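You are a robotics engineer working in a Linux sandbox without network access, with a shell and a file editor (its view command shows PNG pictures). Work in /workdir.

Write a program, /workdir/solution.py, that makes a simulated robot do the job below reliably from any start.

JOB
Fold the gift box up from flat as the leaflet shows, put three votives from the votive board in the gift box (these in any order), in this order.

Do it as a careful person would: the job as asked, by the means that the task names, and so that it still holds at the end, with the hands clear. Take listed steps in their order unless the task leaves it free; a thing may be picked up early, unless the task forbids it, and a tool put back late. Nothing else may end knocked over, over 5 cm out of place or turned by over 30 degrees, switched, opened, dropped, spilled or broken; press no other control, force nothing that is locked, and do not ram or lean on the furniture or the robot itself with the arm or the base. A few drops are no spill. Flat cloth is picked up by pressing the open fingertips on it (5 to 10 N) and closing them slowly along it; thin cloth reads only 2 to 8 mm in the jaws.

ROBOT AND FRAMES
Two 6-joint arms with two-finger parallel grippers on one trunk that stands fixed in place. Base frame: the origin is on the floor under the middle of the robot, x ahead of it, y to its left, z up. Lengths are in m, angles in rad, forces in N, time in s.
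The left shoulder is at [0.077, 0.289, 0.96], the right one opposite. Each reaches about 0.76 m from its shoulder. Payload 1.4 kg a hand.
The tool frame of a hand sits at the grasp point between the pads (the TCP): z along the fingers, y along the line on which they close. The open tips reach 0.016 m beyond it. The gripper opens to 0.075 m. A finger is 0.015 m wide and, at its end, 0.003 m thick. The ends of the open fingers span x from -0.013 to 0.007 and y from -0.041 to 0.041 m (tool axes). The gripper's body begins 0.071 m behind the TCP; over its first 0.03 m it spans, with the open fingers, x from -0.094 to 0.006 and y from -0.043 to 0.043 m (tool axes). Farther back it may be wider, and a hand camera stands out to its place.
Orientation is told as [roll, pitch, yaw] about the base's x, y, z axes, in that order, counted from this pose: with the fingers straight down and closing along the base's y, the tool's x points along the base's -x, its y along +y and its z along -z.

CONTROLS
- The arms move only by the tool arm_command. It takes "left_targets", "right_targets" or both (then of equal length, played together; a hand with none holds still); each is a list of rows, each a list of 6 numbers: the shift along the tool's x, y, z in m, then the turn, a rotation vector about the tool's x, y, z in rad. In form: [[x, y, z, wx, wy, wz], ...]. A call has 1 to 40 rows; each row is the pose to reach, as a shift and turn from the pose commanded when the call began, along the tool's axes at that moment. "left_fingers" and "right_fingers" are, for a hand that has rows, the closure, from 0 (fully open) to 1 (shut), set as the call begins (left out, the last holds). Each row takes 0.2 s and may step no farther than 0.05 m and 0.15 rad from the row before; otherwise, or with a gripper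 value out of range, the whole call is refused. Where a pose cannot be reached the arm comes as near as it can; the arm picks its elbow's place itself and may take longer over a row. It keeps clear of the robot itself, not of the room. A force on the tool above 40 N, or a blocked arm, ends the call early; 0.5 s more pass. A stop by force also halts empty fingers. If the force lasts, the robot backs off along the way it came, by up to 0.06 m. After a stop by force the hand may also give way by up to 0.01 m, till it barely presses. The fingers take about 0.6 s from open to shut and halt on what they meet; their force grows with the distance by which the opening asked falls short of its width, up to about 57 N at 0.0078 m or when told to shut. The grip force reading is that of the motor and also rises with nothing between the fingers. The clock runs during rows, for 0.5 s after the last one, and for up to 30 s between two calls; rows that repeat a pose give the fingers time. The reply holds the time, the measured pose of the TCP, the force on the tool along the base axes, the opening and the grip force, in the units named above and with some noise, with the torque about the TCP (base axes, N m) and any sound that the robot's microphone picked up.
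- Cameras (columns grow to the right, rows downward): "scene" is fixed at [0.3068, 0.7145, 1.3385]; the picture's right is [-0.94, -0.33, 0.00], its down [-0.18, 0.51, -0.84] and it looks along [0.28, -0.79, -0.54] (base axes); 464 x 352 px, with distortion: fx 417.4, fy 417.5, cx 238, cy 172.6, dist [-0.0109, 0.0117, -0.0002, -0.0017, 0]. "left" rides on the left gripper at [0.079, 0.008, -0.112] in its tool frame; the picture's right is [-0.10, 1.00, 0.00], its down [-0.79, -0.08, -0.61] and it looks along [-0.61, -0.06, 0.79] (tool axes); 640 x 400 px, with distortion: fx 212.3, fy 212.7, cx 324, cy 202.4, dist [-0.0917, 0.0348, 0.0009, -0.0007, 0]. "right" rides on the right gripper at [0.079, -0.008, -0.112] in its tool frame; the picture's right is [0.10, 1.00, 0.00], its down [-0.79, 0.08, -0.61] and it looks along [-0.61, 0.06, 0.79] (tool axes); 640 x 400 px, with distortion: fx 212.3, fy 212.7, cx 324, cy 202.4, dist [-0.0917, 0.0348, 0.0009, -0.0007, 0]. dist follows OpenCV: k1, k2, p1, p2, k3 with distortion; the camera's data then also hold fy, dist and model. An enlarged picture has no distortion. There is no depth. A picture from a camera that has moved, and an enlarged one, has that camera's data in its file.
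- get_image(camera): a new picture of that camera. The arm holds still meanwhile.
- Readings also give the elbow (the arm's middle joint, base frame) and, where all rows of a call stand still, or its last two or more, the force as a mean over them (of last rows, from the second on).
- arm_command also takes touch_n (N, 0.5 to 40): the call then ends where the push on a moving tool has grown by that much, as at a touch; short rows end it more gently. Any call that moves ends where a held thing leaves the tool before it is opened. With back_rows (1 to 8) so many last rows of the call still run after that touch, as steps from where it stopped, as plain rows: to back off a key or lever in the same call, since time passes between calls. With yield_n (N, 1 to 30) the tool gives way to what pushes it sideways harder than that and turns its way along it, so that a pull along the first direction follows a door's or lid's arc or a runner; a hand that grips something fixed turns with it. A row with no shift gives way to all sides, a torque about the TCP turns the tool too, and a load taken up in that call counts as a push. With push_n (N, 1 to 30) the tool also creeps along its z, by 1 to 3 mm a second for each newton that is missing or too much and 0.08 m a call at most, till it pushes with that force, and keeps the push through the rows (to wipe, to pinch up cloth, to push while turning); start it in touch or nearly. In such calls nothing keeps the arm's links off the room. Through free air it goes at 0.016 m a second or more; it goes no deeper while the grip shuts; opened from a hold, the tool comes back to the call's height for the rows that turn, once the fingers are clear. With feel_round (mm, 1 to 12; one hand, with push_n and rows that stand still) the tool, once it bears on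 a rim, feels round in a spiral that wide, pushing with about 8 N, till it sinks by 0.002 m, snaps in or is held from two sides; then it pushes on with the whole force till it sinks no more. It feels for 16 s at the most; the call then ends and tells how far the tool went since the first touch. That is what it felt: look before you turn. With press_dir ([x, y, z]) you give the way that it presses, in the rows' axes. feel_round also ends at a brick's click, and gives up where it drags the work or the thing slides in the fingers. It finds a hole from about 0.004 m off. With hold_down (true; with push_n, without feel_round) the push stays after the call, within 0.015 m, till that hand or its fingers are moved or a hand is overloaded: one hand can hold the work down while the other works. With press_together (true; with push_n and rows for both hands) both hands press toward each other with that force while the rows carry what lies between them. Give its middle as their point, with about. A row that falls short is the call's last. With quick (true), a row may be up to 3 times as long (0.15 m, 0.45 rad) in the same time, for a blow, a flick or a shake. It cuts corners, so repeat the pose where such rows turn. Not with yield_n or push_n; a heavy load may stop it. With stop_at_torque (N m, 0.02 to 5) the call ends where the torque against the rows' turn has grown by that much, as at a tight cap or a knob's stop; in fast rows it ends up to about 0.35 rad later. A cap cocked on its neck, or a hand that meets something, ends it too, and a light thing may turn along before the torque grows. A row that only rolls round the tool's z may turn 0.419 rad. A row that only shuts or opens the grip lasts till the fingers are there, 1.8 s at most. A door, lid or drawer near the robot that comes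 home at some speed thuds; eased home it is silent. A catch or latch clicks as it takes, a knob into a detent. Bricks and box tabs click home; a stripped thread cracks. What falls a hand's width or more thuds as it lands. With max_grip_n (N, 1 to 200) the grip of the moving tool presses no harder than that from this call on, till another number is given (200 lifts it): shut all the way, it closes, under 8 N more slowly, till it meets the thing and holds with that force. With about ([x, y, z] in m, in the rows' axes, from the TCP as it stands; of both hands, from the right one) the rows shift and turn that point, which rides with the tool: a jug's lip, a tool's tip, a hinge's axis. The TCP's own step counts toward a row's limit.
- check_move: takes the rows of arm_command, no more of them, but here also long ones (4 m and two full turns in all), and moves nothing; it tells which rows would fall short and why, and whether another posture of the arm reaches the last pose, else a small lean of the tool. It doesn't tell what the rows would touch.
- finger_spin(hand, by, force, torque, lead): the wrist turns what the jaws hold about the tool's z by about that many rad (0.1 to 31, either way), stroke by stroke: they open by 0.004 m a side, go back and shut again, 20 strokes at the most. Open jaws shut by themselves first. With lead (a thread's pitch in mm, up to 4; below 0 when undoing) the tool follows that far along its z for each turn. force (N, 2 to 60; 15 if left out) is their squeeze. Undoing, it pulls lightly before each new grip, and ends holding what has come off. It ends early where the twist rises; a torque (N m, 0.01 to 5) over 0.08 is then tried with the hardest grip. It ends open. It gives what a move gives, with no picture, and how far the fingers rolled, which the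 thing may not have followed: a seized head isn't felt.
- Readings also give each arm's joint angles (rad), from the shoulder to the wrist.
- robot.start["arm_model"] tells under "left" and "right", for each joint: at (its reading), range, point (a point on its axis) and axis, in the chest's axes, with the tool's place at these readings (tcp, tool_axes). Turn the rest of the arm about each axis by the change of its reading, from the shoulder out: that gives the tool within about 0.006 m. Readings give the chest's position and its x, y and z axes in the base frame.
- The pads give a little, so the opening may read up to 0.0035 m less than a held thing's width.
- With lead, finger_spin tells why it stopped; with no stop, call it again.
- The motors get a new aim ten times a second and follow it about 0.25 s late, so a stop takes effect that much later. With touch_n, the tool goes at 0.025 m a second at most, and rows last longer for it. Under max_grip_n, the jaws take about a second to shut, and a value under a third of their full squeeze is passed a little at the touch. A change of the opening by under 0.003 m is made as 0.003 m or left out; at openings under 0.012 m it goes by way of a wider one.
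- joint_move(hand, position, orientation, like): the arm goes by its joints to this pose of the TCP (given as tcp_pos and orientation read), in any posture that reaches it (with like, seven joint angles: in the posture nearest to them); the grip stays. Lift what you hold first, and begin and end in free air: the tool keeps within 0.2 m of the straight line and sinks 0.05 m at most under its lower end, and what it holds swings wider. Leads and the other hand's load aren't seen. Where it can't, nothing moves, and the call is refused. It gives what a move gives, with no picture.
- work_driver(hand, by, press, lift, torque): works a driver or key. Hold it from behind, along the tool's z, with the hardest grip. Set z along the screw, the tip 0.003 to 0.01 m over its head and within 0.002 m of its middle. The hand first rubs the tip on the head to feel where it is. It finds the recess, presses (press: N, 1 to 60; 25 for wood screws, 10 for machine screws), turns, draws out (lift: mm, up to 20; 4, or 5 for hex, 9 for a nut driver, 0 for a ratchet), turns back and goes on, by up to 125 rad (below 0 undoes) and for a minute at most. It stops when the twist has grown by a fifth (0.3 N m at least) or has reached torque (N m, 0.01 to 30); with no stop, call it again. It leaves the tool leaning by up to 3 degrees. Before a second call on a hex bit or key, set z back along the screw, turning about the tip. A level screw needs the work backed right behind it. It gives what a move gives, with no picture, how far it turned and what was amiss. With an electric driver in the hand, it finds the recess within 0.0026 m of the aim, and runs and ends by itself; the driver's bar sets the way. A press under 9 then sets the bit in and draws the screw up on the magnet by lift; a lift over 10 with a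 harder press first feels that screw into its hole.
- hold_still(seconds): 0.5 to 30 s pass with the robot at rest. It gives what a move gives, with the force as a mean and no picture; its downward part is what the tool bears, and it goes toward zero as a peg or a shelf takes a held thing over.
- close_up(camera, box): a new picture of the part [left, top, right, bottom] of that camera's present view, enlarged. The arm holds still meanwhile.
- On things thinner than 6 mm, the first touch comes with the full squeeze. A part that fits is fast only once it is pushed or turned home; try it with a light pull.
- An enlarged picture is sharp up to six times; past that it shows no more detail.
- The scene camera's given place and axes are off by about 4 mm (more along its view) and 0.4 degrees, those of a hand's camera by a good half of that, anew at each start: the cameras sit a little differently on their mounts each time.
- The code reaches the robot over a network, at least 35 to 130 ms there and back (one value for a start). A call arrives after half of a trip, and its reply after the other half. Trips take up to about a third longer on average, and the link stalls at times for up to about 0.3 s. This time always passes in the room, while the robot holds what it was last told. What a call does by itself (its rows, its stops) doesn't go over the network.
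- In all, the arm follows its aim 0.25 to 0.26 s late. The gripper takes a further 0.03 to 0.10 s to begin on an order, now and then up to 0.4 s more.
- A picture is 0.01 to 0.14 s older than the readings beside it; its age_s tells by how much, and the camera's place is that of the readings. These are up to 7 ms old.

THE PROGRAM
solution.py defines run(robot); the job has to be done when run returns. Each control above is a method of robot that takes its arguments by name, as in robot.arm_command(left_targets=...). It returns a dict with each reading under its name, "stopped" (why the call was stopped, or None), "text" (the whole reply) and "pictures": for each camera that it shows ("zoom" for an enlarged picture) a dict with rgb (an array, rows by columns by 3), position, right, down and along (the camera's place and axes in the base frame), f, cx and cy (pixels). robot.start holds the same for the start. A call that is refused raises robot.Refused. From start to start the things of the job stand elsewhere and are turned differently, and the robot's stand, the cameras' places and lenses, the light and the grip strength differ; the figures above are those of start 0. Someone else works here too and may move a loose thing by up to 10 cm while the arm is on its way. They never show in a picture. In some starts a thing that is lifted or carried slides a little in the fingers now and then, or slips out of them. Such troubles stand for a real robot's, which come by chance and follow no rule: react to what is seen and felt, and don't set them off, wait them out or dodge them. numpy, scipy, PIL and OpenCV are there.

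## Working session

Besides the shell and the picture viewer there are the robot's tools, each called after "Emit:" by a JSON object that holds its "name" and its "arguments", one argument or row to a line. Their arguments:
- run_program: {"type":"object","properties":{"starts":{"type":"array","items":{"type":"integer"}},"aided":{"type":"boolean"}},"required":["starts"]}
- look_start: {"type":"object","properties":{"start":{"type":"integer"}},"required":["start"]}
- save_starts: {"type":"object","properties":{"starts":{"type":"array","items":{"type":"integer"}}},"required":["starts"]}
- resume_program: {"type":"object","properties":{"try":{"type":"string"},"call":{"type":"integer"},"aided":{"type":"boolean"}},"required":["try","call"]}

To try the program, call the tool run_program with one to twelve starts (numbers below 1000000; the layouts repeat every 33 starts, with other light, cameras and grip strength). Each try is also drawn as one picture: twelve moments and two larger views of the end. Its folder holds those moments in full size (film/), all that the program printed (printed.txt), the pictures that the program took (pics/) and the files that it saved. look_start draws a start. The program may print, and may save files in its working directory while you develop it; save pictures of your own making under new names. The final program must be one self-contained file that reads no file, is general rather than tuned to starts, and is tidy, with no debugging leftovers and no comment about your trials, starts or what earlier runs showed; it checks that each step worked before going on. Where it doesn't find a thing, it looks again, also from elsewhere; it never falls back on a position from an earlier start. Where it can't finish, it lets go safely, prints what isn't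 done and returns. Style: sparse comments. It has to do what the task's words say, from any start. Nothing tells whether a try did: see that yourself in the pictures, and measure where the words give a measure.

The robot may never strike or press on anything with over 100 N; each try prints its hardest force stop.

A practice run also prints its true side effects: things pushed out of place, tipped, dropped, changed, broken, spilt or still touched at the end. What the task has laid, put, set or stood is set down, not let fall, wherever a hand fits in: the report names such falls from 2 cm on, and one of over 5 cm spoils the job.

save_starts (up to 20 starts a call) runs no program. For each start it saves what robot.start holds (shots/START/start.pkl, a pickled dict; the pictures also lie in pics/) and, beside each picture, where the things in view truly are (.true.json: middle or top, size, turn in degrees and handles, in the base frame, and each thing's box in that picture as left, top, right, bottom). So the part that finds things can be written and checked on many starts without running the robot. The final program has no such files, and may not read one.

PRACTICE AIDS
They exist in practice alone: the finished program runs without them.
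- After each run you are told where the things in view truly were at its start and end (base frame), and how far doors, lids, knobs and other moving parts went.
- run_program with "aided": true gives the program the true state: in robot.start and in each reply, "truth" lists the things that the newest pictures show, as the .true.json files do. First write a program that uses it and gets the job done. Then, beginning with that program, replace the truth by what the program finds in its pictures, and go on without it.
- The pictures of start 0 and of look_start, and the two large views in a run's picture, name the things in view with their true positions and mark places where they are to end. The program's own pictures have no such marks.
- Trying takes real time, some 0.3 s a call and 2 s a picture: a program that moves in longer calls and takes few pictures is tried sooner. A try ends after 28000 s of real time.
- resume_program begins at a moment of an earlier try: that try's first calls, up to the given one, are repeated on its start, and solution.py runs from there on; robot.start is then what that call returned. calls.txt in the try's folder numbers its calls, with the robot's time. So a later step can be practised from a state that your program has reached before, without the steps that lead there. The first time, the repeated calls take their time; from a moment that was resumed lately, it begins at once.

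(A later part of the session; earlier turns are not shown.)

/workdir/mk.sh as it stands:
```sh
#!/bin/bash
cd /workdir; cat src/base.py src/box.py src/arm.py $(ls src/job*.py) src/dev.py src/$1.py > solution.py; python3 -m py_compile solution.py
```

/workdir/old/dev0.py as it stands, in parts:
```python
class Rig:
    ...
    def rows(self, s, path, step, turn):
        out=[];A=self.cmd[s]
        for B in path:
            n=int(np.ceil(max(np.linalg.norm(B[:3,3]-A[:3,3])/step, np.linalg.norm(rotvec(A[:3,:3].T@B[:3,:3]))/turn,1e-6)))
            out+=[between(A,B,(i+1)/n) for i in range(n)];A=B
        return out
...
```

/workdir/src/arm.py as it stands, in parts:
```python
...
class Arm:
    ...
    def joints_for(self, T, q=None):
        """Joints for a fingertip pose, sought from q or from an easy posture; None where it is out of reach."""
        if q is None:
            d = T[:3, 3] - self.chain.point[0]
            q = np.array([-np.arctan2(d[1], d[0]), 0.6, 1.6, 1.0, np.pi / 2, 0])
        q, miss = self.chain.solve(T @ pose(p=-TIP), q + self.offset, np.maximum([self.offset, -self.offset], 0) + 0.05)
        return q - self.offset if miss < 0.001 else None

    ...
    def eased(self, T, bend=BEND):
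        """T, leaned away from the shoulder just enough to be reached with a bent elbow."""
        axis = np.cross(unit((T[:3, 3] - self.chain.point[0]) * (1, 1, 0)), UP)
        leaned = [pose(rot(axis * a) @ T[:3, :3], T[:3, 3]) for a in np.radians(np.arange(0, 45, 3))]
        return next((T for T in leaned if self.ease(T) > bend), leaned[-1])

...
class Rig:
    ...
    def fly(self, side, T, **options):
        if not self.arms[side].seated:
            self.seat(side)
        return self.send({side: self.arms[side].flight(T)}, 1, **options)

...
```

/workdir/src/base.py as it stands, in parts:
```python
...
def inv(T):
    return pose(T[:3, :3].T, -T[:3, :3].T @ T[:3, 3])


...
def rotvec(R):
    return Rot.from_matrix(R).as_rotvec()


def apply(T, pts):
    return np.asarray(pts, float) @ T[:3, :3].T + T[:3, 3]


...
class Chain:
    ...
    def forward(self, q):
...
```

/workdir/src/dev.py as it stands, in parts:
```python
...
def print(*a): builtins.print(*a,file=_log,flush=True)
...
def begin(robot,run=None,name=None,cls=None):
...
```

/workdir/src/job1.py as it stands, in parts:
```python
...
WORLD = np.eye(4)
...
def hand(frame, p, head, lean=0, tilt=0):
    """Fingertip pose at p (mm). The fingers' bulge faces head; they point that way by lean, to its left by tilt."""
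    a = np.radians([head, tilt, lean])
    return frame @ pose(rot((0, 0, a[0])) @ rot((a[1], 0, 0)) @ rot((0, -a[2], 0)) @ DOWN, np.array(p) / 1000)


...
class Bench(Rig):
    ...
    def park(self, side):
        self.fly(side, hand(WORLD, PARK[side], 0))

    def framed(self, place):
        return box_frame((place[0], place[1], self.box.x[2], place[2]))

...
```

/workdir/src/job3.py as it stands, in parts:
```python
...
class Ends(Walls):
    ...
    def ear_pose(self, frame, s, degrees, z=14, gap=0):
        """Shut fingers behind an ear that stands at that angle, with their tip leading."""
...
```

```bash
cd /workdir; cat > src/e1.py <<'EOF'
def run(robot):
    g=begin(robot);a=g.arms[L];robot=g.robot
    g.park(R)
    g.fly(L,hand(WORLD,(400,100,950),90))
    g.box.x[2]=0.74
    def blocked(place,spots):
        f=g.framed(place);rows=[]
        for sp in spots:
            T=a.eased(g.ear_pose(f,-1,*sp),0.55);q=a.joints_for(T)
            if q is None: return 'reach'
            T=inv(a.sent)@a.chain.forward(q)[0];rows.append(np.r_[T[:3,3],rotvec(T[:3,:3])].tolist())
        t=robot.check_move(left_targets=rows)['text']
        return t if 'body' in t else ''
    first=True
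    for spots in ([(-36,85,18),(-36,14,18)],[(-36,85,18),(0,)]):
      for yaw in (-88,-78,-68):
        out=[]
        for y in (0.0,0.03,0.06,0.09,0.12,0.16,0.2):
            lo,hi=0.30,0.46
            for _ in range(6):
                m=(lo+hi)/2;b=blocked((m,y,np.radians(yaw)),spots[-1:] if spots[-1]==(0,) else spots)
                if b and first: print(b);first=False
                if b: lo=m
                else: hi=m
            f=g.framed((hi,y,np.radians(yaw)))
            T=a.eased(g.ear_pose(f,-1,*spots[-1]),0.55);q=a.joints_for(T);F,ax,pts=a.chain.forward(q)
            mot=apply(g.ear_pose(f,-1,-36,14,18),[(-0.07,y_,-0.073) for y_ in (-0.03,0.03)])
            print(spots[-1],yaw,y,'xmin',round(hi,3),'q',np.degrees(q).round().astype(int),'mot',(mot*1e3).round().astype(int).tolist(),'J',(pts[2:5]*1e3).round().astype(int).tolist())
EOF
./mk.sh e1
```

```text
(no output)
```

Emit:
{"name": "run_program", "arguments": {
  "starts": [320],
  "aided": true
}}

```text
start 320: the program ran to its end; ended at 34 s after 255 calls; force stops 0; side effects: none; picture: runs/111_start320/film.png
truly, at the start (base frame, m): gift box middle [0.432, 0.019, 0.741], turned -105.0 degrees; votive middle [0.434, -0.258, 0.769], turned -85.0 degrees; gift box inside top [0.436, 0.018, 0.743], turned -105.0 degrees; votive middle [0.521, -0.251, 0.769], turned -85.0 degrees; votive middle [0.347, -0.266, 0.769], turned -85.0 degrees; gift box front wall middle [0.352, 0.041, 0.741], turned to -0.0 degrees (shut 90.0, open 0.0); gift box right front ear middle [0.321, -0.08, 0.741], turned to -0.0 degrees (shut 90.0, open 0.0); gift box left front ear middle [0.386, 0.161, 0.741], turned to -0.0 degrees (shut 90.0, open 0.0); gift box right inner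 wall middle [0.383, -0.164, 0.741], turned to -0.0 degrees (shut 90.0, open 0.0); votive board middle [0.434, -0.258, 0.743], turned -85.0 degrees; gift box right outer wall middle [0.399, -0.107, 0.741], turned to 0.0 degrees (shut 90.0, open 0.0); gift box right wall top middle [0.391, -0.135, 0.741], turned to -0.0 degrees (shut 90.0, open 0.0); gift box left outer wall middle [0.466, 0.144, 0.741], turned to 0.0 degrees (shut 90.0, open 0.0); gift box left wall top middle [0.474, 0.173, 0.741], turned to -0.0 degrees (shut 90.0, open 0.0); gift box back wall middle [0.513, -0.003, 0.741], turned to -0.0 degrees (shut 90.0, open 0.0); gift box left inner wall middle [0.482, 0.202, 0.741], turned to -0.0 degrees (shut 90.0, open 0.0)
truly, at the end (base frame, m): gift box middle [0.432, 0.019, 0.741], turned -105.0 degrees; votive middle [0.434, -0.258, 0.769], turned -85.0 degrees; gift box inside top [0.436, 0.018, 0.743], turned -105.0 degrees; votive middle [0.521, -0.251, 0.769], turned -85.0 degrees; votive middle [0.347, -0.266, 0.769], turned -85.0 degrees; gift box left front ear middle [0.386, 0.161, 0.741], turned to -0.0 degrees (shut 90.0, open 0.0); gift box left outer wall middle [0.466, 0.144, 0.741], turned to 0.0 degrees (shut 90.0, open 0.0); gift box front wall middle [0.352, 0.041, 0.741], turned to -0.0 degrees (shut 90.0, open 0.0); gift box left wall top middle [0.474, 0.173, 0.741], turned to -0.0 degrees (shut 90.0, open 0.0); gift box left inner wall middle [0.482, 0.202, 0.741], turned to -0.0 degrees (shut 90.0, open 0.0); gift box left back ear middle [0.544, 0.118, 0.741], turned to 0.0 degrees (shut 90.0, open 0.0); gift box back wall middle [0.513, -0.003, 0.741], turned to -0.0 degrees (shut 90.0, open 0.0); gift box right front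 ear middle [0.321, -0.08, 0.741], turned to -0.0 degrees (shut 90.0, open 0.0); votive board middle [0.434, -0.258, 0.743], turned -85.0 degrees; gift box right outer wall middle [0.399, -0.107, 0.741], turned to 0.0 degrees (shut 90.0, open 0.0); gift box right inner wall middle [0.383, -0.164, 0.741], turned to -0.0 degrees (shut 90.0, open 0.0)
truly, parts that move: gift box front wall turns from 90 (shut) to 0 (open) degrees: -0 at the start, -0 to -0 on the way, -0 at the end; gift box right front ear turns from 90 (shut) to 0 (open) degrees: -0 at the start, -0 to -0 on the way, -0 at the end; gift box left front ear turns from 90 (shut) to 0 (open) degrees: -0 at the start, -0 to -0 on the way, -0 at the end; gift box right inner wall turns from 90 (shut) to 0 (open) degrees: -0 at the start, -0 to -0 on the way, -0 at the end; gift box right outer wall turns from 90 (shut) to 0 (open) degrees: 0 at the start, 0 to 0 on the way, 0 at the end; gift box right wall top turns from 90 (shut) to 0 (open) degrees: -0 at the start, -0 to -0 on the way, -0 at the end; gift box left outer wall turns from 90 (shut) to 0 (open) degrees: 0 at the start, 0 to 0 on the way, 0 at the end; gift box left wall top turns from 90 (shut) to 0 (open) degrees: -0 at the start, -0 to -0 on the way, -0 at the end
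```

```bash
cd /workdir; cat runs/111_start320/log.txt | cut -c1-260; sed -n 150,175p runs/110_start320/log.txt | cut -c1-220
```

```text
left hand would fall short: row 2 (row 2: the arm would meet the robot's body; short by 0.013 m and 0.0 rad; no clear posture reaches the last pose from here; it does with the tool turned by [-0.227, 0.14, -0.017] rad about the base axes)
(-36, 14, 18) -88 0.0 xmin 0.355 q [ 46  17 139  23 106 106] mot [[299, 143, 845], [247, 174, 839]] J [[127, 231, 1213], [235, 120, 1014], [265, 90, 942]]
(-36, 14, 18) -88 0.03 xmin 0.352 q [ 41  12 146  19 106 106] mot [[292, 178, 845], [239, 204, 838]] J [[117, 250, 1218], [229, 152, 1014], [261, 124, 942]]
(-36, 14, 18) -88 0.06 xmin 0.345 q [ 36   7 152  16 105 105] mot [[281, 213, 845], [225, 234, 836]] J [[102, 269, 1222], [216, 184, 1013], [252, 158, 943]]
(-36, 14, 18) -88 0.09 xmin 0.345 q [ 29   3 158  13 105 105] mot [[274, 248, 844], [217, 264, 834]] J [[89, 284, 1224], [209, 217, 1012], [250, 194, 943]]
(-36, 14, 18) -88 0.12 xmin 0.345 q [ 20  -1 163  10 104 103] mot [[265, 284, 844], [207, 292, 832]] J [[74, 295, 1224], [200, 248, 1011], [247, 230, 944]]
(-36, 14, 18) -88 0.16 xmin 0.347 q [  6  -4 166   6 101  97] mot [[258, 329, 842], [200, 328, 829]] J [[60, 300, 1223], [192, 286, 1009], [245, 280, 944]]
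(-36, 14, 18) -88 0.2 xmin 0.347 q [ -9  -5 167   4  98  82] mot [[258, 369, 842], [200, 368, 829]] J [[59, 300, 1223], [189, 321, 1008], [244, 330, 946]]
(-36, 14, 18) -78 0.0 xmin 0.372 q [ 48  21 132  29 106 106] mot [[303, 119, 845], [253, 151, 842]] J [[137, 213, 1206], [246, 90, 1015], [271, 62, 940]]
(-36, 14, 18) -78 0.03 xmin 0.37 q [ 45  17 139  25 106 106] mot [[298, 153, 845], [245, 182, 841]] J [[129, 232, 1213], [240, 122, 1015], [268, 95, 941]]
(-36, 14, 18) -78 0.06 xmin 0.362 q [ 41  12 146  22 106 106] mot [[286, 187, 845], [232, 212, 840]] J [[116, 252, 1218], [229, 155, 1015], [259, 129, 941]]
(-36, 14, 18) -78 0.09 xmin 0.36 q [ 35   7 152  19 106 106] mot [[278, 223, 845], [222, 242, 839]] J [[103, 270, 1222], [220, 188, 1014], [255, 163, 942]]
(-36, 14, 18) -78 0.12 xmin 0.36 q [ 28   3 157  16 106 106] mot [[271, 258, 845], [213, 271, 837]] J [[89, 285, 1224], [213, 220, 1013], [252, 199, 942]]
(-36, 14, 18) -78 0.16 xmin 0.362 q [ 15  -2 163  12 104 104] mot [[261, 306, 844], [202, 307, 833]] J [[71, 297, 1224], [202, 261, 1012], [249, 248, 943]]
(-36, 14, 18) -78 0.2 xmin 0.378 q [  1  -2 164   7 102 102] mot [[260, 351, 842], [203, 340, 829]] J [[71, 300, 1224], [203, 298, 1009], [256, 297, 944]]
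(-36, 14, 18) -68 0.0 xmin 0.385 q [ 51  26 123  36 105 106] mot [[307, 91, 843], [258, 126, 844]] J [[146, 194, 1197], [256, 57, 1015], [277, 32, 938]]
(-36, 14, 18) -68 0.03 xmin 0.383 q [ 48  22 131  32 105 106] mot [[302, 125, 843], [251, 157, 844]] J [[139, 213, 1205], [251, 90, 1015], [274, 65, 938]]
(-36, 14, 18) -68 0.06 xmin 0.378 q [ 44  17 138  28 106 106] mot [[294, 159, 844], [241, 188, 843]] J [[130, 232, 1212], [243, 123, 1015], [268, 98, 939]]
(-36, 14, 18) -68 0.09 xmin 0.372 q [ 40  12 145  25 106 107] mot [[285, 194, 845], [230, 218, 842]] J [[118, 252, 1218], [233, 156, 1015], [262, 132, 940]]
(-36, 14, 18) -68 0.12 xmin 0.372 q [ 34   8 151  22 106 107] mot [[278, 230, 845], [221, 248, 841]] J [[107, 269, 1221], [227, 189, 1015], [260, 167, 941]]
(-36, 14, 18) -68 0.16 xmin 0.372 q [ 23   2 158  18 106 106] mot [[267, 278, 845], [208, 286, 838]] J [[88, 288, 1224], [216, 232, 1014], [255, 215, 942]]
(-36, 14, 18) -68 0.2 xmin 0.38 q [ 10  -1 162  13 105 105] mot [[260, 324, 845], [201, 320, 835]] J [[74, 297, 1224], [210, 273, 1012], [256, 264, 943]]
(0,) -88 0.0 xmin 0.32 q [ 38   9 153   6 100 101] mot [[268, 137, 845], [220, 172, 840]] J [[106, 263, 1221], [211, 180, 1007], [254, 146, 943]]
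(0,) -88 0.03 xmin 0.312 q [ 33   4 160   4  99  99] mot [[258, 171, 845], [207, 203, 839]] J [[91, 280, 1223], [199, 211, 1006], [245, 181, 943]]
(0,) -88 0.06 xmin 0.312 q [ 24   0 164   1  97  98] mot [[253, 208, 845], [200, 234, 838]] J [[78, 292, 1224], [192, 241, 1005], [243, 218, 943]]
(0,) -88 0.09 xmin 0.315 q [ 14  -2 167   0  94  95] mot [[248, 245, 845], [192, 264, 836]] J [[68, 298, 1224], [186, 269, 1003], [242, 255, 942]]
(0,) -88 0.12 xmin 0.315 q [  2  -4 170  -2  91  92] mot [[239, 282, 844], [181, 293, 833]] J [[60, 300, 1223], [179, 296, 1001], [237, 294, 941]]
(0,) -88 0.16 xmin 0.315 q [-14  -3 169  -2  87  78] mot [[226, 329, 842], [167, 328, 829]] J [[64, 301, 1224], [179, 330, 1000], [235, 344, 940]]
(0,) -88 0.2 xmin 0.317 q [-28   1 165   0  83  65] mot [[228, 369, 842], [170, 368, 829]] J [[80, 311, 1224], [184, 366, 1001], [234, 393, 939]]
(0,) -78 0.0 xmin 0.345 q [ 42  12 148  11 103 103] mot [[279, 114, 844], [231, 150, 843]] J [[114, 251, 1219], [219, 156, 1010], [257, 121, 944]]
(0,) -78 0.03 xmin 0.34 q [ 37   7 154   8 102 102] mot [[271, 148, 845], [221, 181, 842]] J [[102, 269, 1222], [210, 187, 1009], [251, 155, 944]]
(0,) -78 0.06 xmin 0.335 q [ 31   2 160   5 101 101] mot [[263, 183, 845], [211, 212, 841]] J [[86, 284, 1224], [199, 218, 1008], [245, 191, 944]]
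(0,) -78 0.09 xmin 0.335 q [ 22  -1 165   3  99  99] mot [[257, 219, 845], [202, 242, 840]] J [[73, 295, 1224], [191, 248, 1006], [243, 228, 943]]
(0,) -78 0.12 xmin 0.337 q [ 11  -4 168   1  96  96] mot [[252, 256, 845], [194, 272, 837]] J [[63, 300, 1223], [185, 276, 1004], [241, 266, 943]]
(0,) -78 0.16 xmin 0.347 q [ -5  -3 169  -2  92  93] mot [[247, 305, 844], [188, 308, 833]] J [[66, 301, 1224], [185, 311, 1001], [243, 316, 941]]
(0,) -78 0.2 xmin 0.352 q [-19   0 166  -2  88  83] mot [[236, 351, 842], [178, 340, 829]] J [[78, 306, 1224], [188, 345, 1000], [243, 365, 940]]
(0,) -68 0.0 xmin 0.367 q [ 46  16 141  17 105 104] mot [[291, 88, 842], [244, 125, 844]] J [[124, 235, 1214], [230, 127, 1012], [263, 93, 943]]
(0,) -68 0.03 xmin 0.362 q [ 41  11 148  14 104 104] mot [[284, 122, 843], [235, 156, 844]] J [[113, 253, 1219], [221, 159, 1012], [257, 127, 943]]
(0,) -68 0.06 xmin 0.355 q [ 36   6 155  11 104 103] mot [[274, 155, 844], [223, 187, 843]] J [[98, 272, 1223], [208, 190, 1011], [249, 161, 944]]
(0,) -68 0.09 xmin 0.352 q [ 29   1 160   8 102 102] mot [[267, 191, 844], [214, 218, 843]] J [[83, 287, 1224], [199, 222, 1009], [244, 196, 944]]
(0,) -68 0.12 xmin 0.355 q [ 20  -2 165   5 101 100] mot [[263, 228, 845], [207, 248, 841]] J [[70, 296, 1224], [193, 252, 1008], [244, 234, 944]]
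(0,) -68 0.16 xmin 0.36 q [  5  -4 168   2  97  97] mot [[256, 277, 845], [197, 286, 838]] J [[60, 300, 1223], [186, 289, 1005], [242, 284, 943]]
(0,) -68 0.2 xmin 0.372 q [-10  -2 167  -1  93  94] mot [[253, 324, 845], [194, 320, 835]] J [[70, 302, 1224], [188, 323, 1002], [245, 333, 941]]
   110: +[-39.1 34.5 38.6] -[-39.1 31.1 37.9] al 13.0 w 3.5 N 29 F [ 0  3 19] bw=114 fw=89 lfe=-32 rfe=-32 box 0.390 0.029 -51
   130: +[-39.5 20.9 26.3] -[-39.6 12.7 24.5] al 12.3 w 8.4 N 14 F [ 2  3 20] bw=139 fw=89 lbe=-4 lfe=-32 rbe=-4 rfe=-32 box 0.390 0.029 -51
   150: +[-39.8 18.6 23.3] -[-39.9 10.1 21.1] al 14.6 w 8.8 N 12 F [ 1  2 24] bw=144 fw=89 lbe=-12 lfe=-32 rbe=-12 rfe=-32 box 0.390 0.029 -51
   p26: +[-40.4 19.3 20.3] -[-40.6 10.0 18.5] al 10.9 w 9.5 N 11 F [ 0  0 26] bw=148 fw=89 lbe=-24 lfe=-32 rbe=-24 rfe=-32 box 0.390 0.029 -51
   p29: +[-43.3 18.0 16.4] -[-43.5 7.9 15.3] al 5.8 w 10.1 N 11 F [ 1 -1 29] bw=151 fw=89 lbe=-34 lfe=-32 rbe=-34 rfe=-32 box 0.390 0.029 -51
   p31: +[-45.0 15.8 10.0] -[-45.1 5.0 9.9] al 0.4 w 10.8 N 12 F [-1  0 30] bw=156 fw=89 lbe=-51 lfe=-32 rbe=-51 rfe=-32 box 0.390 0.029 -51
   back: +[-43.2 67.8 43.4] -[-43.2 50.0 43.5] al -0.3 w 17.8 N 0 F [-4 -2  1] bw=87 fw=89 lbe=-28 lfe=-32 rbe=-28 rfe=-32 box 0.386 0.027 -50
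  look#303 l 103 s0.02 0.372 0.021 0.744 -51.0 w-=93 e--=-32 e-+=-33 w+=90~10 e+-=-28~12 e++=-31~12 | T bw=87 fw=89 lbe=-28 lfe=-32 rbe=-28 rfe=-32 box 0.386 0.027 -50
> wall1_8 #303 clicks 0 bw=87 fw=89 lbe=-28 lfe=-32 rbe=-28 rfe=-32 box 0.386 0.027 -50
  votives [ 508 -265][-13 -14   1] [ 420 -272][-14 -14   2] [ 332 -279][-15 -13   1]
carry -1 [ 0.    -0.058  0.036] [ 0.05  0.   -1.  ] 3 3 [ 0.37   0.024 -1.187]
   carried: +[-0.2 -56.1 34.4] -[-0.2 -58.5 34.4] al -0.4 w 2.4 N 22 F [3 1 0] bw=87 fw=90 lbe=-28 lfe=-32 rbe=-28 rfe=-32 box 0.384 0.032 -66
  look#317 l 147 s0.02 0.371 0.025 0.744 -66.9 w-=93 e--=-32 e-+=-33 w+=90 e+-=-28 e++=-31 | T bw=87 fw=90 lbe=-28 lfe=-32 rbe=-28 rfe=-32 box 0.384 0.031 -66
  look#320 l 207 s0.05 0.371 0.027 0.743 -67.1 w-=93 e--=-32 e-+=-33 w+=90 e+-=-28 e++=-29 | T bw=87 fw=90 lbe=-28 lfe=-32 rbe=-28 rfe=-32 box 0.384 0.031 -66
  look#324 r 193 s0.02 0.374 0.030 0.743 -66.3 w-=93 e--=-32 e-+=-33 w+=90 e+-=-28 e++=-29 | T bw=87 fw=90 lfe=-32 rbe=-28 rfe=-32 box 0.384 0.031 -66
  look#327 r 161 s0.01 0.375 0.031 0.743 -66.1 w-=93 e--=-32 e-+=-33 w+=90 e+-=-28 e++=-29 | T bw=87 fw=90 lbe=-28 lfe=-32 rbe=-28 rfe=-32 box 0.384 0.031 -66
  look#330 r 93 s0.02 0.378 0.033 0.743 -65.6 w-=93 e--=-32 e-+=-33 w+=90 e+-=-28 e++=-29 | T bw=87 fw=90 lbe=-28 lfe=-32 rbe=-28 rfe=-32 box 0.384 0.031 -66
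end stance 0 50 18 33
  look#333 r 118 s0.02 0.378 0.033 0.743 -65.4 w-=93 e--=-32 e-+=-33 w+=90 e+-=-28 e++=-29 | T bw=87 fw=90 lbe=-28 lfe=-32 rbe=-28 rfe=-32 box 0.384 0.031 -66
   held: +[51.8 -62.7 13.6] -[51.7 -60.5 13.6] al -0.9 w 2.2 N 31 F [-1  2 17] bw=87 fw=88 lbe=-28 lfe=-32 rbe=-28 rfe=-32 box 0.383 0.031 -67
> held_1 #338 clicks 0 bw=87 fw=88 lbe=-28 lfe=-32 rbe=-28 rfe=-32 box 0.383 0.031 -67
  TEXT left hand out of reach, approached as far as the arm can: row 5 (row 5: the arm would meet the robot's body; short by 0.014 m and 0.0 rad)
   behind: +[-117.8 -94.5 27.9] -[-117.8 -94.5 27.9] al 1.2 w 0.0 N 0 F [ 0 -1  1] bw=87 fw=88 lbe=-28 lfe=-32 rbe=-28 rfe=-32 box 0.383 0.031 -67
   ear0: +[-135.8 -55.6 28.9] -[-135.8 -55.6 28.9] al -10.7 w 0.0 N 0 F [ 2  0 -1] bw=87 fw=88 lbe=-28 lfe=20 rbe=-28 rfe=-32 box 0.383 0.031 -67
   ear45: +[-122.4 -28.5 31.1] -[-122.4 -28.5 31.1] al -17.4 w 0.0 N 0 F [-2 -3  1] bw=87 fw=88 lbe=-28 lfe=63 rbe=-28 rfe=-32 box 0.383 0.031 -67
   ear90: +[-91.5 -14.4 34.7] -[-91.5 -14.4 34.7] al -14.5 w 0.0 N 0 F [-2 -1  0] bw=87 fw=88 lbe=-28 lfe=111 rbe=-28 rfe=-32 box 0.383 0.031 -67
```

```bash
cd /workdir; sed -n 645,662p runs/109_start329/calls.txt | cut -c1-220; cat runs/109_start329/printed.txt; ls runs/109_start329/pics | tail -60 | grep -v json | tr '\n' ' '; grep -n "gripped\|stance\|SAG\|TEXT" runs/110_start329/log.txt | tail -14 | cut -c1-200; grep -n "gripped\|stance\|SAG\|TEXT" runs/110_start320/log.txt | tail -14 | cut -c1-200; cat src/box.py
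```

```text
645 1080.6 s arm_command
646 1082.4 s arm_command
647 1082.5 s get_image
648 1084.1 s arm_command
649 1085.9 s arm_command
650 1086.0 s get_image
651 1087.7 s arm_command
652 1088.7 s arm_command
653 1089.7 s arm_command
654 1090.8 s arm_command
655 1093.6 s arm_command
656 1097.6 s arm_command
657 1098.4 s arm_command
658 1100.0 s arm_command
659 1101.5 s arm_command
660 1102.3 s joint_move
661 1106.2 s arm_command
662 1108.0 s arm_command
Trouble in putting the votives in: the votives are not all in the box
Trouble in putting the votives in: the votives are not all in the box
Trouble in putting the votives in: the votives are not all in the box
Not done: putting the votives in
908_right.png 912_right.png 915_right.png 918_right.png 921_right.png 924_right.png 927_right.png 930_right.png 933_right.png 936_right.png 939_right.png 942_right.png 945_right.png 948_right.png 951_right.png 955_right.png 958_right.png 961_right.png 964_right.png 967_right.png 970_right.png 973_right.png 976_right.png 979_right.png 982_right.png 985_right.png 988_right.png 991_right.png 994_right.png 997_right.png 170:end stance 0 50 18 33
220:  TEXT left hand out of reach, approached as far as the arm can: row 1 (row 1: the arm can't take that pose from this posture; short by 0.0 m and 0.052 rad)
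223:  TEXT heard: click, click
234:end stance 0 50 18 33
280:  TEXT heard: click, click
300:stance 22.0 -0.029
304:   gripped: +[148.4 81.4 17.2] -[188.3 101.9 16.8] al 0.4 w 44.9 N 21 F [ 1 -2  1] bw=90 fw=89 lbe=90 lfe=90 liw=90 low=90 lwt=89 rfe=90 riw=91 rwt=88 box 0.371 0.056 87
305:  SAG [-2.  0.  0.] [0.059]
317:stance 12.0 -0.03
321:   gripped: +[219.0 133.0 18.1] -[262.5 145.5 17.8] al 0.4 w 45.2 N 23 F [ 1 -2  1] bw=90 fw=89 lbe=90 lfe=90 liw=90 low=90 lwt=89 rbe=90 row=90 box 0.371 0.056 87
322:  SAG [-3.  3.  0.] [0.058]
334:stance 12.0 -0.03
338:   gripped: +[288.7 186.9 19.0] -[333.3 192.0 18.7] al 0.5 w 44.9 N 22 F [0 4 0] fw=89 lbe=90 lfe=90 liw=90 low=90 lwt=89 rbe=90 riw=91 row=90 box 0.371 0.056 87
339:  SAG [-3.  2.  0.] [0.06]
370:  TEXT heard: click, click
390:stance 12.0 -0.03
394:   gripped: +[183.0 -19.6 18.0] -[227.8 -13.8 17.6] al 0.4 w 45.1 N 24 F [ 0 -1  0] bw=90 fw=91 lbe=90 lfe=90 liw=92 low=90 lwt=88 rbe=90 riw=91 rwt=88 box 0.371 -0.062 88
395:  SAG [-3.  1. -0.] [0.057]
407:stance 3.0 -0.03
411:   gripped: +[173.8 66.2 18.5] -[218.6 71.8 18.8] al -0.3 w 45.1 N 23 F [0 0 1] bw=90 fw=91 lbe=90 lfe=90 liw=92 low=90 lwt=88 rfe=90 riw=91 rwt=88 box 0.371 -0.062 88
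412:  TEXT stopped in row 6 (right hand): the held thing left the tool; the commanded pose is now the measured one
413:  SAG [  66. -206.  -18.] []
420:stance 3.0 -0.03
424:   gripped: +[173.9 73.6 18.2] -[218.7 78.8 18.0] al 0.3 w 45.1 N 23 F [ 0 -1  0] bw=90 fw=91 lbe=90 lfe=90 liw=92 low=90 lwt=88 rfe=90 riw=91 rwt=88 box 0.371 -0.062 88
425:  SAG [-4. -1. -1.] [0.059]
437:stance 3.0 -0.03
442:   gripped: +[165.3 144.8 20.7] -[201.0 171.6 20.6] al 0.2 w 44.7 N 23 F [ 2 -5 -1] bw=90 fw=91 lbe=90 lfe=90 liw=92 low=90 lwt=88 riw=91 row=90 rwt=88 box 0.371 -0.062 88
443:  SAG [-2.  3. -4.] [0.055]


HALF = 0.0014
VOTIVE_RADIUS, VOTIVE_HEIGHT, BOARD_HEIGHT = 0.023, 0.046, 0.006


def blank():
    """The panels as {name: (parent, hinge point, hinge axis, outline)}, drawn flat in the box frame."""
    def strip(u0, v0, u1, v1):
        return [(u0, -v0), (u1, -v1), (u1, v1), (u0, v0)]

    parts = {"base": (None, (0, 0), (1, 0), strip(-103.1, 56.5, 103.1, 56.5))}
    ear = np.array([(99.8, 59.5), (151.7, 59.5), (151.7, 92), (128, 106.2), (99.8, 107.4)])
    for s in (-1, 1):
        parts["wall", s] = ("base", (0, s * 56.5), (s, 0), np.add(strip(-99.8, 26.45, 99.8, 26.45), (0, s * 82.95)))
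        for e in (-1, 1):
            parts["ear", s, e] = (("wall", s), (e * 99.8, 0), (0, -e), ear * (e, s))
    for e in (-1, 1):
        parts["outer", e] = ("base", (e * 103.1, 0), (0, -e), strip(e * 103.1, 57.9, e * 156.2, 57.9))
        parts["top", e] = (("outer", e), (e * 156.2, 0), (0, -e), strip(e * 156.2, 54.2, e * 163.1, 54.2))
        parts["inner", e] = (("top", e), (e * 163.1, 0), (0, -e), strip(e * 163.1, 54.2, e * 212.8, 51))
    return {k: (parent, np.r_[np.divide(at, 1000), HALF], np.r_[axis, 0.0],
                np.c_[np.divide(outline, 1000), np.full(len(outline), HALF)])
            for k, (parent, at, axis, outline) in parts.items()}


PANELS = blank()
NAMES = list(PANELS)
CREASE = {k: 3 + i for i, k in enumerate(NAMES) if i}
PLACE = [0, 1, 3]
OFFSET = {"left": slice(16, 22), "right": slice(28, 34)}
MOUNT = {"left": slice(22, 28), "right": slice(34, 40)}
PLAY = slice(40, 46)
APEXES = np.array([(0.005, -0.0395, 0.016), (0.005, 0.0395, 0.016)])


def rim_points(step=0.005):
    """Points along all panel edges: panel index, place, direction, outward normal."""
    rows = []
    for i, (name, (_, _, _, outline)) in enumerate(PANELS.items()):
        for a, b in zip(outline, np.roll(outline, -1, 0)):
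            length, d = np.linalg.norm(b - a), unit(b - a)
            n = np.cross(d, (0, 0, 1))
            n *= np.sign(n @ (a - outline.mean(0)))
            for s in np.linspace(0.004, length - 0.004, int(length / step) - 1) if length > 0.012 else []:
                p = a + d * s
                if abs(p[0]) < 0.21 or not 0.017 < abs(p[1]) < 0.043:
                    rows.append(np.r_[i, p, d, n])
    rows = np.array(rows)
    return rows[:, 0].astype(int), rows[:, 1:4], rows[:, 4:7], rows[:, 7:]


RIM = rim_points()
PRISMS = [np.vstack([o + (0, 0, HALF), o - (0, 0, HALF)]) for _, _, _, o in PANELS.values()]
CARRIES = np.eye(len(NAMES), dtype=bool)
for _i, _name in enumerate(NAMES[1:], 1):
    CARRIES[:, _i] |= CARRIES[:, NAMES.index(PANELS[_name][0])]


def box_frame(x):
    return pose(rot((0, 0, x[3])), x[:3])


def panel_frames(x):
    frames = {"base": box_frame(x)}
    for name in NAMES[1:]:
        parent, at, axis, _ = PANELS[name]
        R = rot(axis * x[CREASE[name]])
        frames[name] = frames[parent] @ pose(R, at - R @ at)
    return np.array(list(frames.values()))


def sample(img, px):
    px = px.astype(np.float32)
    return cv2.remap(img, px[..., 0], px[..., 1], cv2.INTER_LINEAR, borderMode=cv2.BORDER_REPLICATE)


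class View:
    """A hand camera's picture, with the joints at which it was taken."""
    SIZE, FOCAL, MIDDLE = (500, 760), 210.0, np.array([380.0, 250.0])

    def __init__(self, cam, arm):
        self.cam, self.arm, self.q = cam, arm, arm.q.copy()
        a = cv2.GaussianBlur(cam.rgb.astype(np.float32), (0, 0), 0.7)
        self.light = a.mean(2)
        self.tint = 0.6 * a[..., 1] + 0.4 * a[..., 2] - a[..., 0]
        self.teal = (self.tint > 0.3 * a[..., 1] + 4) & (a[..., 1] > 0.75 * a[..., 2])
        self.violet = (a[..., 0] + a[..., 2]) / 2 - a[..., 1]
        self.purple = (np.minimum(a[..., 0], a[..., 2]) - a[..., 1]) / (a[..., 1] + 15)
        # The votives' labels would pass for the table.
        wax = cv2.dilate((self.purple > 0.12).astype(np.uint8), np.ones((7, 7)))
        for contour in cv2.findContours(wax, cv2.RETR_EXTERNAL, cv2.CHAIN_APPROX_SIMPLE)[0]:
            cv2.fillConvexPoly(self.light, cv2.convexHull(contour), 0)
        bright = self.light > 0.42 * np.percentile(self.light, 85)
        vote = np.where(self.teal, 1.0, -1.0 * bright).astype(np.float32)
        grid = (np.dstack(np.mgrid[:self.SIZE[0], :self.SIZE[1]][::-1]) - self.MIDDLE) / self.FOCAL
        px = cam.pixels(np.dstack([grid, np.ones(self.SIZE)])).astype(np.float32)
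        self.vote = cv2.remap(vote, px[..., 0], px[..., 1], cv2.INTER_LINEAR)

    def place(self, x):
        side = self.arm.side
        T, axes, points = self.arm.chain.forward(self.q + x[OFFSET[side]] + x[PLAY])
        m = x[MOUNT[side]]
        return T @ self.arm.camera @ pose(rot(m[3:]), m[:3]), axes, points

    def fingertips(self):
        """Pixels of the open fingers' tips."""
        green, found = self.cam.rgb[..., 1].astype(np.float32), []
        grid = np.dstack(np.mgrid[-10:16:0.25, -12:12:0.25][::-1])
        for px in self.cam.pixels(apply(inv(self.arm.camera), APEXES)):
            patch = sample(green, px + grid)
            dark = patch < (np.percentile(patch[-12:], 15) + np.percentile(patch[:12], 30)) / 2
            labels = cv2.connectedComponents(dark.astype(np.uint8))[1]
            finger = labels == np.bincount(labels[-1], dark[-1]).argmax()
            top = finger.any(1).argmax()
            found.append(px + (grid[top:top + 4][finger[top:top + 4]][:, 0].mean(), grid[top, 0, 1]))
        return np.array(found)

    def plain(self, q):
        return np.clip(q[..., :2] / np.maximum(q[..., 2:], 0.005) * self.FOCAL + self.MIDDLE, -2e4, 2e4)

    def draw(self, frames):
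        mask = np.zeros(self.SIZE, np.uint8)
        for T, prism in zip(frames, PRISMS):
            hull = cv2.convexHull(np.round(self.plain(apply(T, prism)) * 8).astype(np.int32))
            cv2.fillConvexPoly(mask, hull, 1, shift=3)
        return mask

    def overlap(self, x, to_camera):
        mask = self.draw(to_camera @ panel_frames(x))
        return cv2.mean(self.vote, mask)[0] * cv2.countNonZero(mask)

    def stray(self, x):
        """The share of the model's silhouette that shows something bright other than card."""
        votes = self.vote[self.draw(inv(self.place(x)[0]) @ panel_frames(x)) > 0]
        return (votes < -0.5).sum() / max((np.abs(votes) > 0.5).sum(), 1)

    def votives(self, x, level):
        """Middles of the purple discs near that level; their size tells their true height."""
        C, cam = self.place(x)[0], self.cam

        def seen(image, xy):
            q = apply(inv(C), np.dstack([xy, np.full(xy.shape[:2], level)]))
            px = cam.pixels(q)
            inside = (np.abs(q[..., :2]) < 1.9 * q[..., 2:]).all(2) & (px > 0).all(2) & (px < (cam.w - 1, cam.h - 1)).all(2)
            return sample(image, px) * inside

        grid = np.dstack(np.mgrid[0.15:0.9:0.002, -0.55:0.6:0.002])
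        disc = cv2.getStructuringElement(cv2.MORPH_ELLIPSE, (21, 21)).astype(np.float32)
        left = grid[cv2.filter2D((seen(self.purple, grid) > 0.12).astype(np.float32), -1, disc / disc.sum()) > 0.9]
        found = []
        while len(left):
            p, radius = left[np.linalg.norm(left - C[:2, 3], axis=1).argmax()], VOTIVE_RADIUS
            away = unit(p - C[:2, 3])
            angles = np.arctan2(away[1], away[0]) + np.linspace(-1.6, 1.6, 41)
            rays, across = np.c_[np.cos(angles), np.sin(angles)], np.arange(-0.006, 0.006, 0.0002)
            guesses = p + np.mgrid[-0.026:0.008:0.0015, -0.012:0.013:0.0015].reshape(2, -1).T @ rays[[20, 0]]
            inner, outer = (seen(self.violet, guesses[:, None] + rays * (radius + d)) for d in (-0.002, 0.002))
            p = guesses[np.clip(inner - outer, 0, 0.4 * inner.clip(0)).sum(1).argmax()]
            doubt = 0.3 * (np.linalg.norm(np.r_[p, level] - C[:3, 3]) / 0.16) ** 4
            for scale, prior in ((0.003, 9), (0.002, doubt), (0.001, doubt), (0.001, doubt)):
                profile = seen(self.violet, p + rays[:, None] * (radius + across)[:, None])
                inner, outer = profile[:, 5:15].mean(1), profile[:, -10:].mean(1)
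                miss = across[(profile < (inner + outer.clip(-25))[:, None] / 2).argmax(1)] - 0.0003
                weight = np.clip(1 - outer / inner.clip(1), 0, 1) / (1 + (miss / scale) ** 2)
                A = np.vstack([np.c_[rays, np.ones(len(rays))] * weight[:, None], (0, 0, prior)])
                step = np.linalg.lstsq(A, np.r_[miss * weight, prior * (VOTIVE_RADIUS - radius)], rcond=None)[0]
                p, radius = p + step[:2], radius + step[2]
            flank = np.linalg.norm(p - C[:2, 3]) * VOTIVE_HEIGHT / (C[2, 3] - level + VOTIVE_HEIGHT)
            behind = np.clip((p - left) @ away, 0, max(flank - 0.025, 0))
            near = np.linalg.norm(left - p + behind[:, None] * away, axis=1)
            left = left[near > max(0.036, near.min())]
            if weight.mean() > 0.28:
                found.append(C[:3, 3] + (np.r_[p, level] - C[:3, 3]) * np.clip(VOTIVE_RADIUS / radius, 0.88, 1.12))
        return found

    def edges(self, x, reach):
        """Where the box's outline shows within reach pixels of the model's: panel, flat point, normal, pixel."""
        frames = inv(self.place(x)[0]) @ panel_frames(x)
        panel, p, d, n = RIM
        R, cam = frames[panel, :3, :3], self.cam
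        q = np.einsum("nij,nj->ni", R, p) + frames[panel, :3, 3]
        across = np.cross(q, np.einsum("nij,nj->ni", R, d))
        across *= np.sign(np.einsum("ni,nij,nj->n", across, R, n))[:, None] / np.linalg.norm(across, axis=1)[:, None]
        face = np.sign((across * R[:, :, 2]).sum(1))[:, None] * HALF
        p, q = p + face * (0, 0, 1), q + face * R[:, :, 2]
        beyond = np.round(self.plain(q + across * q[:, 2:] * 2.5 / self.FOCAL)).astype(int)
        beyond = np.clip(beyond, 0, np.array(self.SIZE[::-1]) - 1)
        px = cam.pixels(q)
        keep = (self.draw(frames)[beyond[:, 1], beyond[:, 0]] == 0) & (q[:, 2] > 0.04)
        keep &= (np.abs(q[:, :2]) < 1.9 * q[:, 2:]).all(1) & (px > 4).all(1) & (px < (cam.w - 5, cam.h - 5)).all(1)
        if not keep.any():
            return panel[keep], p[keep], px[keep], px[keep]
        along = cam.pixels(q + np.einsum("nij,nj->ni", R, d) * 5e-4) - px
        normal = along[:, ::-1] * (1, -1) / (np.linalg.norm(along, axis=1)[:, None] + 1e-9)
        normal *= np.sign((normal * (cam.pixels(q + across * 5e-4) - px)).sum(1))[:, None]
        panel, p, px, normal = panel[keep], p[keep], px[keep], normal[keep]
        s = np.arange(-reach - 4, reach + 4.01, 0.5)
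        line = px[:, None] + s[None, :, None] * normal[:, None]
        tint, light = sample(self.tint, line), sample(self.light, line)
        drop = tint[:, :-4] - tint[:, 4:]
        i, k = np.arange(len(px)), drop[:, 6:-6].argmax(1) + 6
        a, b, c = drop[i, k - 1], drop[i, k], drop[i, k + 1]
        hit = px + normal * (s[k + 2] + 0.5 * np.clip(0.5 * (a - c) / np.minimum(a - 2 * b + c, -1e-6), -1, 1))[:, None]
        inside, outside = tint[i, k - 6], tint[i, k + 10]
        ok = (b > 8) & (inside > 12) & (outside < 0.15 * inside) & (light[i, k + 10] > 1.1 * light[i, k - 6] + 8)
        ok &= (hit > 4).all(1) & (hit < (cam.w - 5, cam.h - 5)).all(1)
        return panel[ok], p[ok], normal[ok], hit[ok]

    def misfit(self, x, panel, p, normal, hit):
        """Pixel distances of the matched edge points and their derivatives by the state."""
        C, axes, points = self.place(x)
        frames = panel_frames(x)
        w = np.einsum("nij,nj->ni", frames[panel, :3, :3], p) + frames[panel, :3, 3]
        q = apply(inv(C), w)
        px = self.cam.pixels(q)
        slope = np.stack([((self.cam.pixels(q + e) - px) * normal).sum(1) for e in np.eye(3) * 1e-5], 1) / 1e-5
        g = slope @ C[:3, :3].T
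        turn = lambda axis, at: (np.cross(axis, w - at) * g).sum(1)
        J = np.zeros((len(w), len(x)))
        J[:, :3], J[:, 3] = g, turn((0, 0, 1), x[:3])
        for i, name in enumerate(NAMES[1:], 1):
            _, at, axis, _ = PANELS[name]
            J[:, CREASE[name]] = turn(frames[i, :3, :3] @ axis, apply(frames[i], at)) * CARRIES[i, panel]
        side = self.arm.side
        J[:, OFFSET[side]] = J[:, PLAY] = -np.stack([turn(a, at) for a, at in zip(axes, points)], 1)
        J[:, MOUNT[side]] = -np.c_[slope, np.cross(q, slope)]
        return ((px - hit) * normal).sum(1), J


class Belief:
    """Gaussian estimate of the box's place and creases and of both arms' joint offsets and camera mounts."""

    def __init__(self):
        arm = np.r_[np.full(6, 0.03), 0.002, 0.002, 0.003, np.full(3, 0.005)]
        self.x = np.zeros(46)
        self.cov = np.diag(np.r_[0.1, 0.1, 0.01, 1.0, np.full(12, 0.003), arm, arm, np.full(6, 0.003)] ** 2)

    @property
    def frame(self):
        return box_frame(self.x)

    def angle(self, *name):
        return np.degrees(self.x[CREASE[name]])

    def forget(self, index, sigma):
        index = np.arange(len(self.x))[index]
        self.cov[index, :] = self.cov[:, index] = 0
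        self.cov[index, index] = np.square(sigma)

    def expect(self, name, degrees, spread):
        self.x[CREASE[name]] = np.radians(degrees)
        self.forget([CREASE[name]], np.radians(spread))

    def swap_ends(self):
        """Names the panels as they lie after half a turn."""
        order = np.arange(len(self.x))
        for name, i in CREASE.items():
            order[i] = CREASE[name[:1] + tuple(-k for k in name[1:])]
        self.x, self.cov = self.x[order], self.cov[np.ix_(order, order)]
        self.x[3] += np.pi

    def sight_fingers(self, views):
        """Ties a camera's mount to its hand by where the fingertips show."""
        view = views[0]
        seen, index = np.median([v.fingertips() for v in views], 0).ravel(), MOUNT[view.arm.side]

        def expected(m):
            return view.cam.pixels(apply(inv(view.arm.camera @ pose(rot(m[3:]), m[:3])), APEXES)).ravel()

        miss, J = seen - expected(self.x[index]), np.zeros((4, len(self.x)))
        J[:, index] = np.array([expected(self.x[index] + d) - expected(self.x[index]) for d in np.eye(6) * 1e-5]).T / 1e-5
        if np.abs(miss).max() < 11:
            gain = self.cov @ J.T @ np.linalg.inv(J @ self.cov @ J.T + 0.2 * np.eye(4))
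            self.x, self.cov = self.x + gain @ miss, self.cov - gain @ J @ self.cov

    def climb(self, view, x, index, steps, rounds=4):
        """Pattern search for the state whose silhouette covers the most teal."""
        to_camera = inv(view.place(x)[0])
        best, steps = view.overlap(x, to_camera), np.array(steps, float)
        for _ in range(rounds):
            for _ in range(12):
                before = best
                for i, step in zip(index, steps):
                    for sign in (1, -1):
                        y = x.copy()
                        y[i] += sign * step
                        score = view.overlap(y, to_camera)
                        if score > best + 2:
                            x, best = y, score
                            break
                if best == before:
                    break
            steps /= 2
        return x, best

    def refine(self, view, x, reaches):
        """Edge fit from x. Returns the state, its covariance and the number of edge points that agree."""
        info = np.linalg.inv(self.cov)
        H, r = info, np.zeros(0)
        for reach in reaches:
            match = view.edges(x, reach)
            if len(match[0]) < 12:
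                return x, self.cov, 0
            scale = max(0.6, reach / 6)
            for _ in range(3):
                r, J = view.misfit(x, *match)
                weight = 1 / (1 + (r / scale) ** 2) / (2 * scale) ** 2
                H = info + J.T @ (J * weight[:, None])
                x = x - np.linalg.solve(H, info @ (x - self.x) + J.T @ (weight * r))
        return x, np.linalg.inv(H), int((np.abs(r) < 1).sum())

    def fit(self, view):
        """The best edge fit from several guesses at what is in doubt."""
        sigma = np.sqrt(np.diag(self.cov))
        loose = [i for i in PLACE + list(CREASE.values()) if sigma[i] > (0.008 if i < 2 else 0.1)]
        doubts = [i for i in PLACE[:2] if sigma[i] > 0.04] + [i for i in [max(CREASE.values(), key=sigma.item)] if sigma[i] > 0.15]
        starts = [self.x] + [self.x + k * sigma[i] * np.eye(len(sigma))[i] for i in doubts for k in (-1.3, 1.3)]
        reaches = (24, 14, 8, 4, 3) if sigma[OFFSET[view.arm.side]].min() > 0.015 else (10, 6, 4, 3)
        starts = [self.climb(view, x, loose, sigma[loose].clip(0, 0.2))[0] for x in starts]
        return max((self.refine(view, x, reaches) for x in starts), key=lambda f: f[2])
```

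```bash
cd /workdir; ls runs/109_start329/pics | grep png | tr '\n' ' ' | cut -c1-1500; echo; sed -n 662,700p runs/109_start329/calls.txt | grep image; cat montage.py
```

```text
000_left.png 000_right.png 000_scene.png 005_left.png 010_left.png 013_left.png 017_left.png 021_left.png 025_left.png 030_left.png 046_left.png 051_left.png 068_left.png 073_left.png 092_left.png 096_left.png 1001_right.png 1004_right.png 1007_right.png 1010_right.png 1013_right.png 1016_right.png 1019_right.png 1022_right.png 1025_right.png 1028_right.png 1031_right.png 1034_right.png 1037_right.png 1040_right.png 1049_left.png 1053_right.png 1056_right.png 1059_right.png 1062_right.png 1065_right.png 1068_right.png 1071_right.png 1074_right.png 1077_right.png 1080_right.png 1083_right.png 1086_right.png 1090_right.png 1093_right.png 1096_right.png 1099_right.png 1102_right.png 1105_right.png 1108_right.png 1111_right.png 1114_right.png 1117_right.png 1120_right.png 1123_right.png 1126_right.png 1129_right.png 1132_right.png 1135_right.png 1138_right.png 1142_right.png 1145_right.png 1148_right.png 114_left.png 1151_right.png 1154_right.png 1157_right.png 1160_right.png 1163_right.png 1166_right.png 1169_right.png 1172_right.png 1175_right.png 1178_right.png 1181_right.png 1184_right.png 1187_right.png 1190_right.png 1193_right.png 1197_right.png 119_left.png 1200_right.png 1203_right.png 1206_right.png 1209_right.png 1212_right.png 1215_right.png 1218_right.png 1221_right.png 1224_right.png 1227_right.png 1230_right.png 134_left.png 157_left.png 178_left.png 182_left.png 193_left.png 198_left.png 212_left.png 216_left.png 233_left.png 237_left.png 251_left.png 255_left.png

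663 1108.1 s get_image
666 1113.8 s get_image
669 1119.4 s get_image
672 1125.9 s get_image
675 1130.0 s get_image
678 1136.5 s get_image
681 1142.4 s get_image
684 1148.2 s get_image
687 1154.7 s get_image
690 1161.2 s get_image
693 1166.9 s get_image
696 1172.7 s get_image
699 1179.4 s get_image
import sys,cv2,numpy as np
def montage(files,out,cols,scale=1.0,labels=None):
    ims=[cv2.imread(f) if isinstance(f,str) else f for f in files]
    ims=[cv2.resize(i,None,fx=scale,fy=scale,interpolation=cv2.INTER_CUBIC if scale>1 else cv2.INTER_AREA) for i in ims]
    h=max(i.shape[0] for i in ims);w=max(i.shape[1] for i in ims)
    rows=(len(ims)+cols-1)//cols
    M=np.zeros((rows*h,cols*w,3),np.uint8)
    for k,i in enumerate(ims):
        r,c=divmod(k,cols)
        M[r*h:r*h+i.shape[0],c*w:c*w+i.shape[1]]=i
        if labels: cv2.putText(M,str(labels[k]),(c*w+4,r*h+16),0,0.55,(0,255,255),2)
    cv2.imwrite(out,M)
if __name__=='__main__':
    out=sys.argv[1];cols=int(sys.argv[2]);sc=float(sys.argv[3]);fs=sys.argv[4:]
    montage(fs,out,cols,sc,[f.split('/')[-1][:-4] for f in fs])
```

```bash
cd /workdir; P=runs/109_start329/pics; ls $P | grep png | sort -n | awk -F_ '$1>690 && $1<760' | tr '\n' ' '; python3 montage.py v/a.png 3 1 $(ls $P | grep png | sort -n | awk -F_ -v p=$P '$1>700 && $1<750{print p"/"$0}' | head -9)
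```

```text
696_right.png 700_right.png 703_right.png 706_right.png 709_right.png 722_right.png 725_right.png 728_right.png 731_right.png 735_right.png 738_right.png 741_right.png 744_right.png 747_right.png 750_right.png 753_right.png 756_right.png 759_right.png 
```

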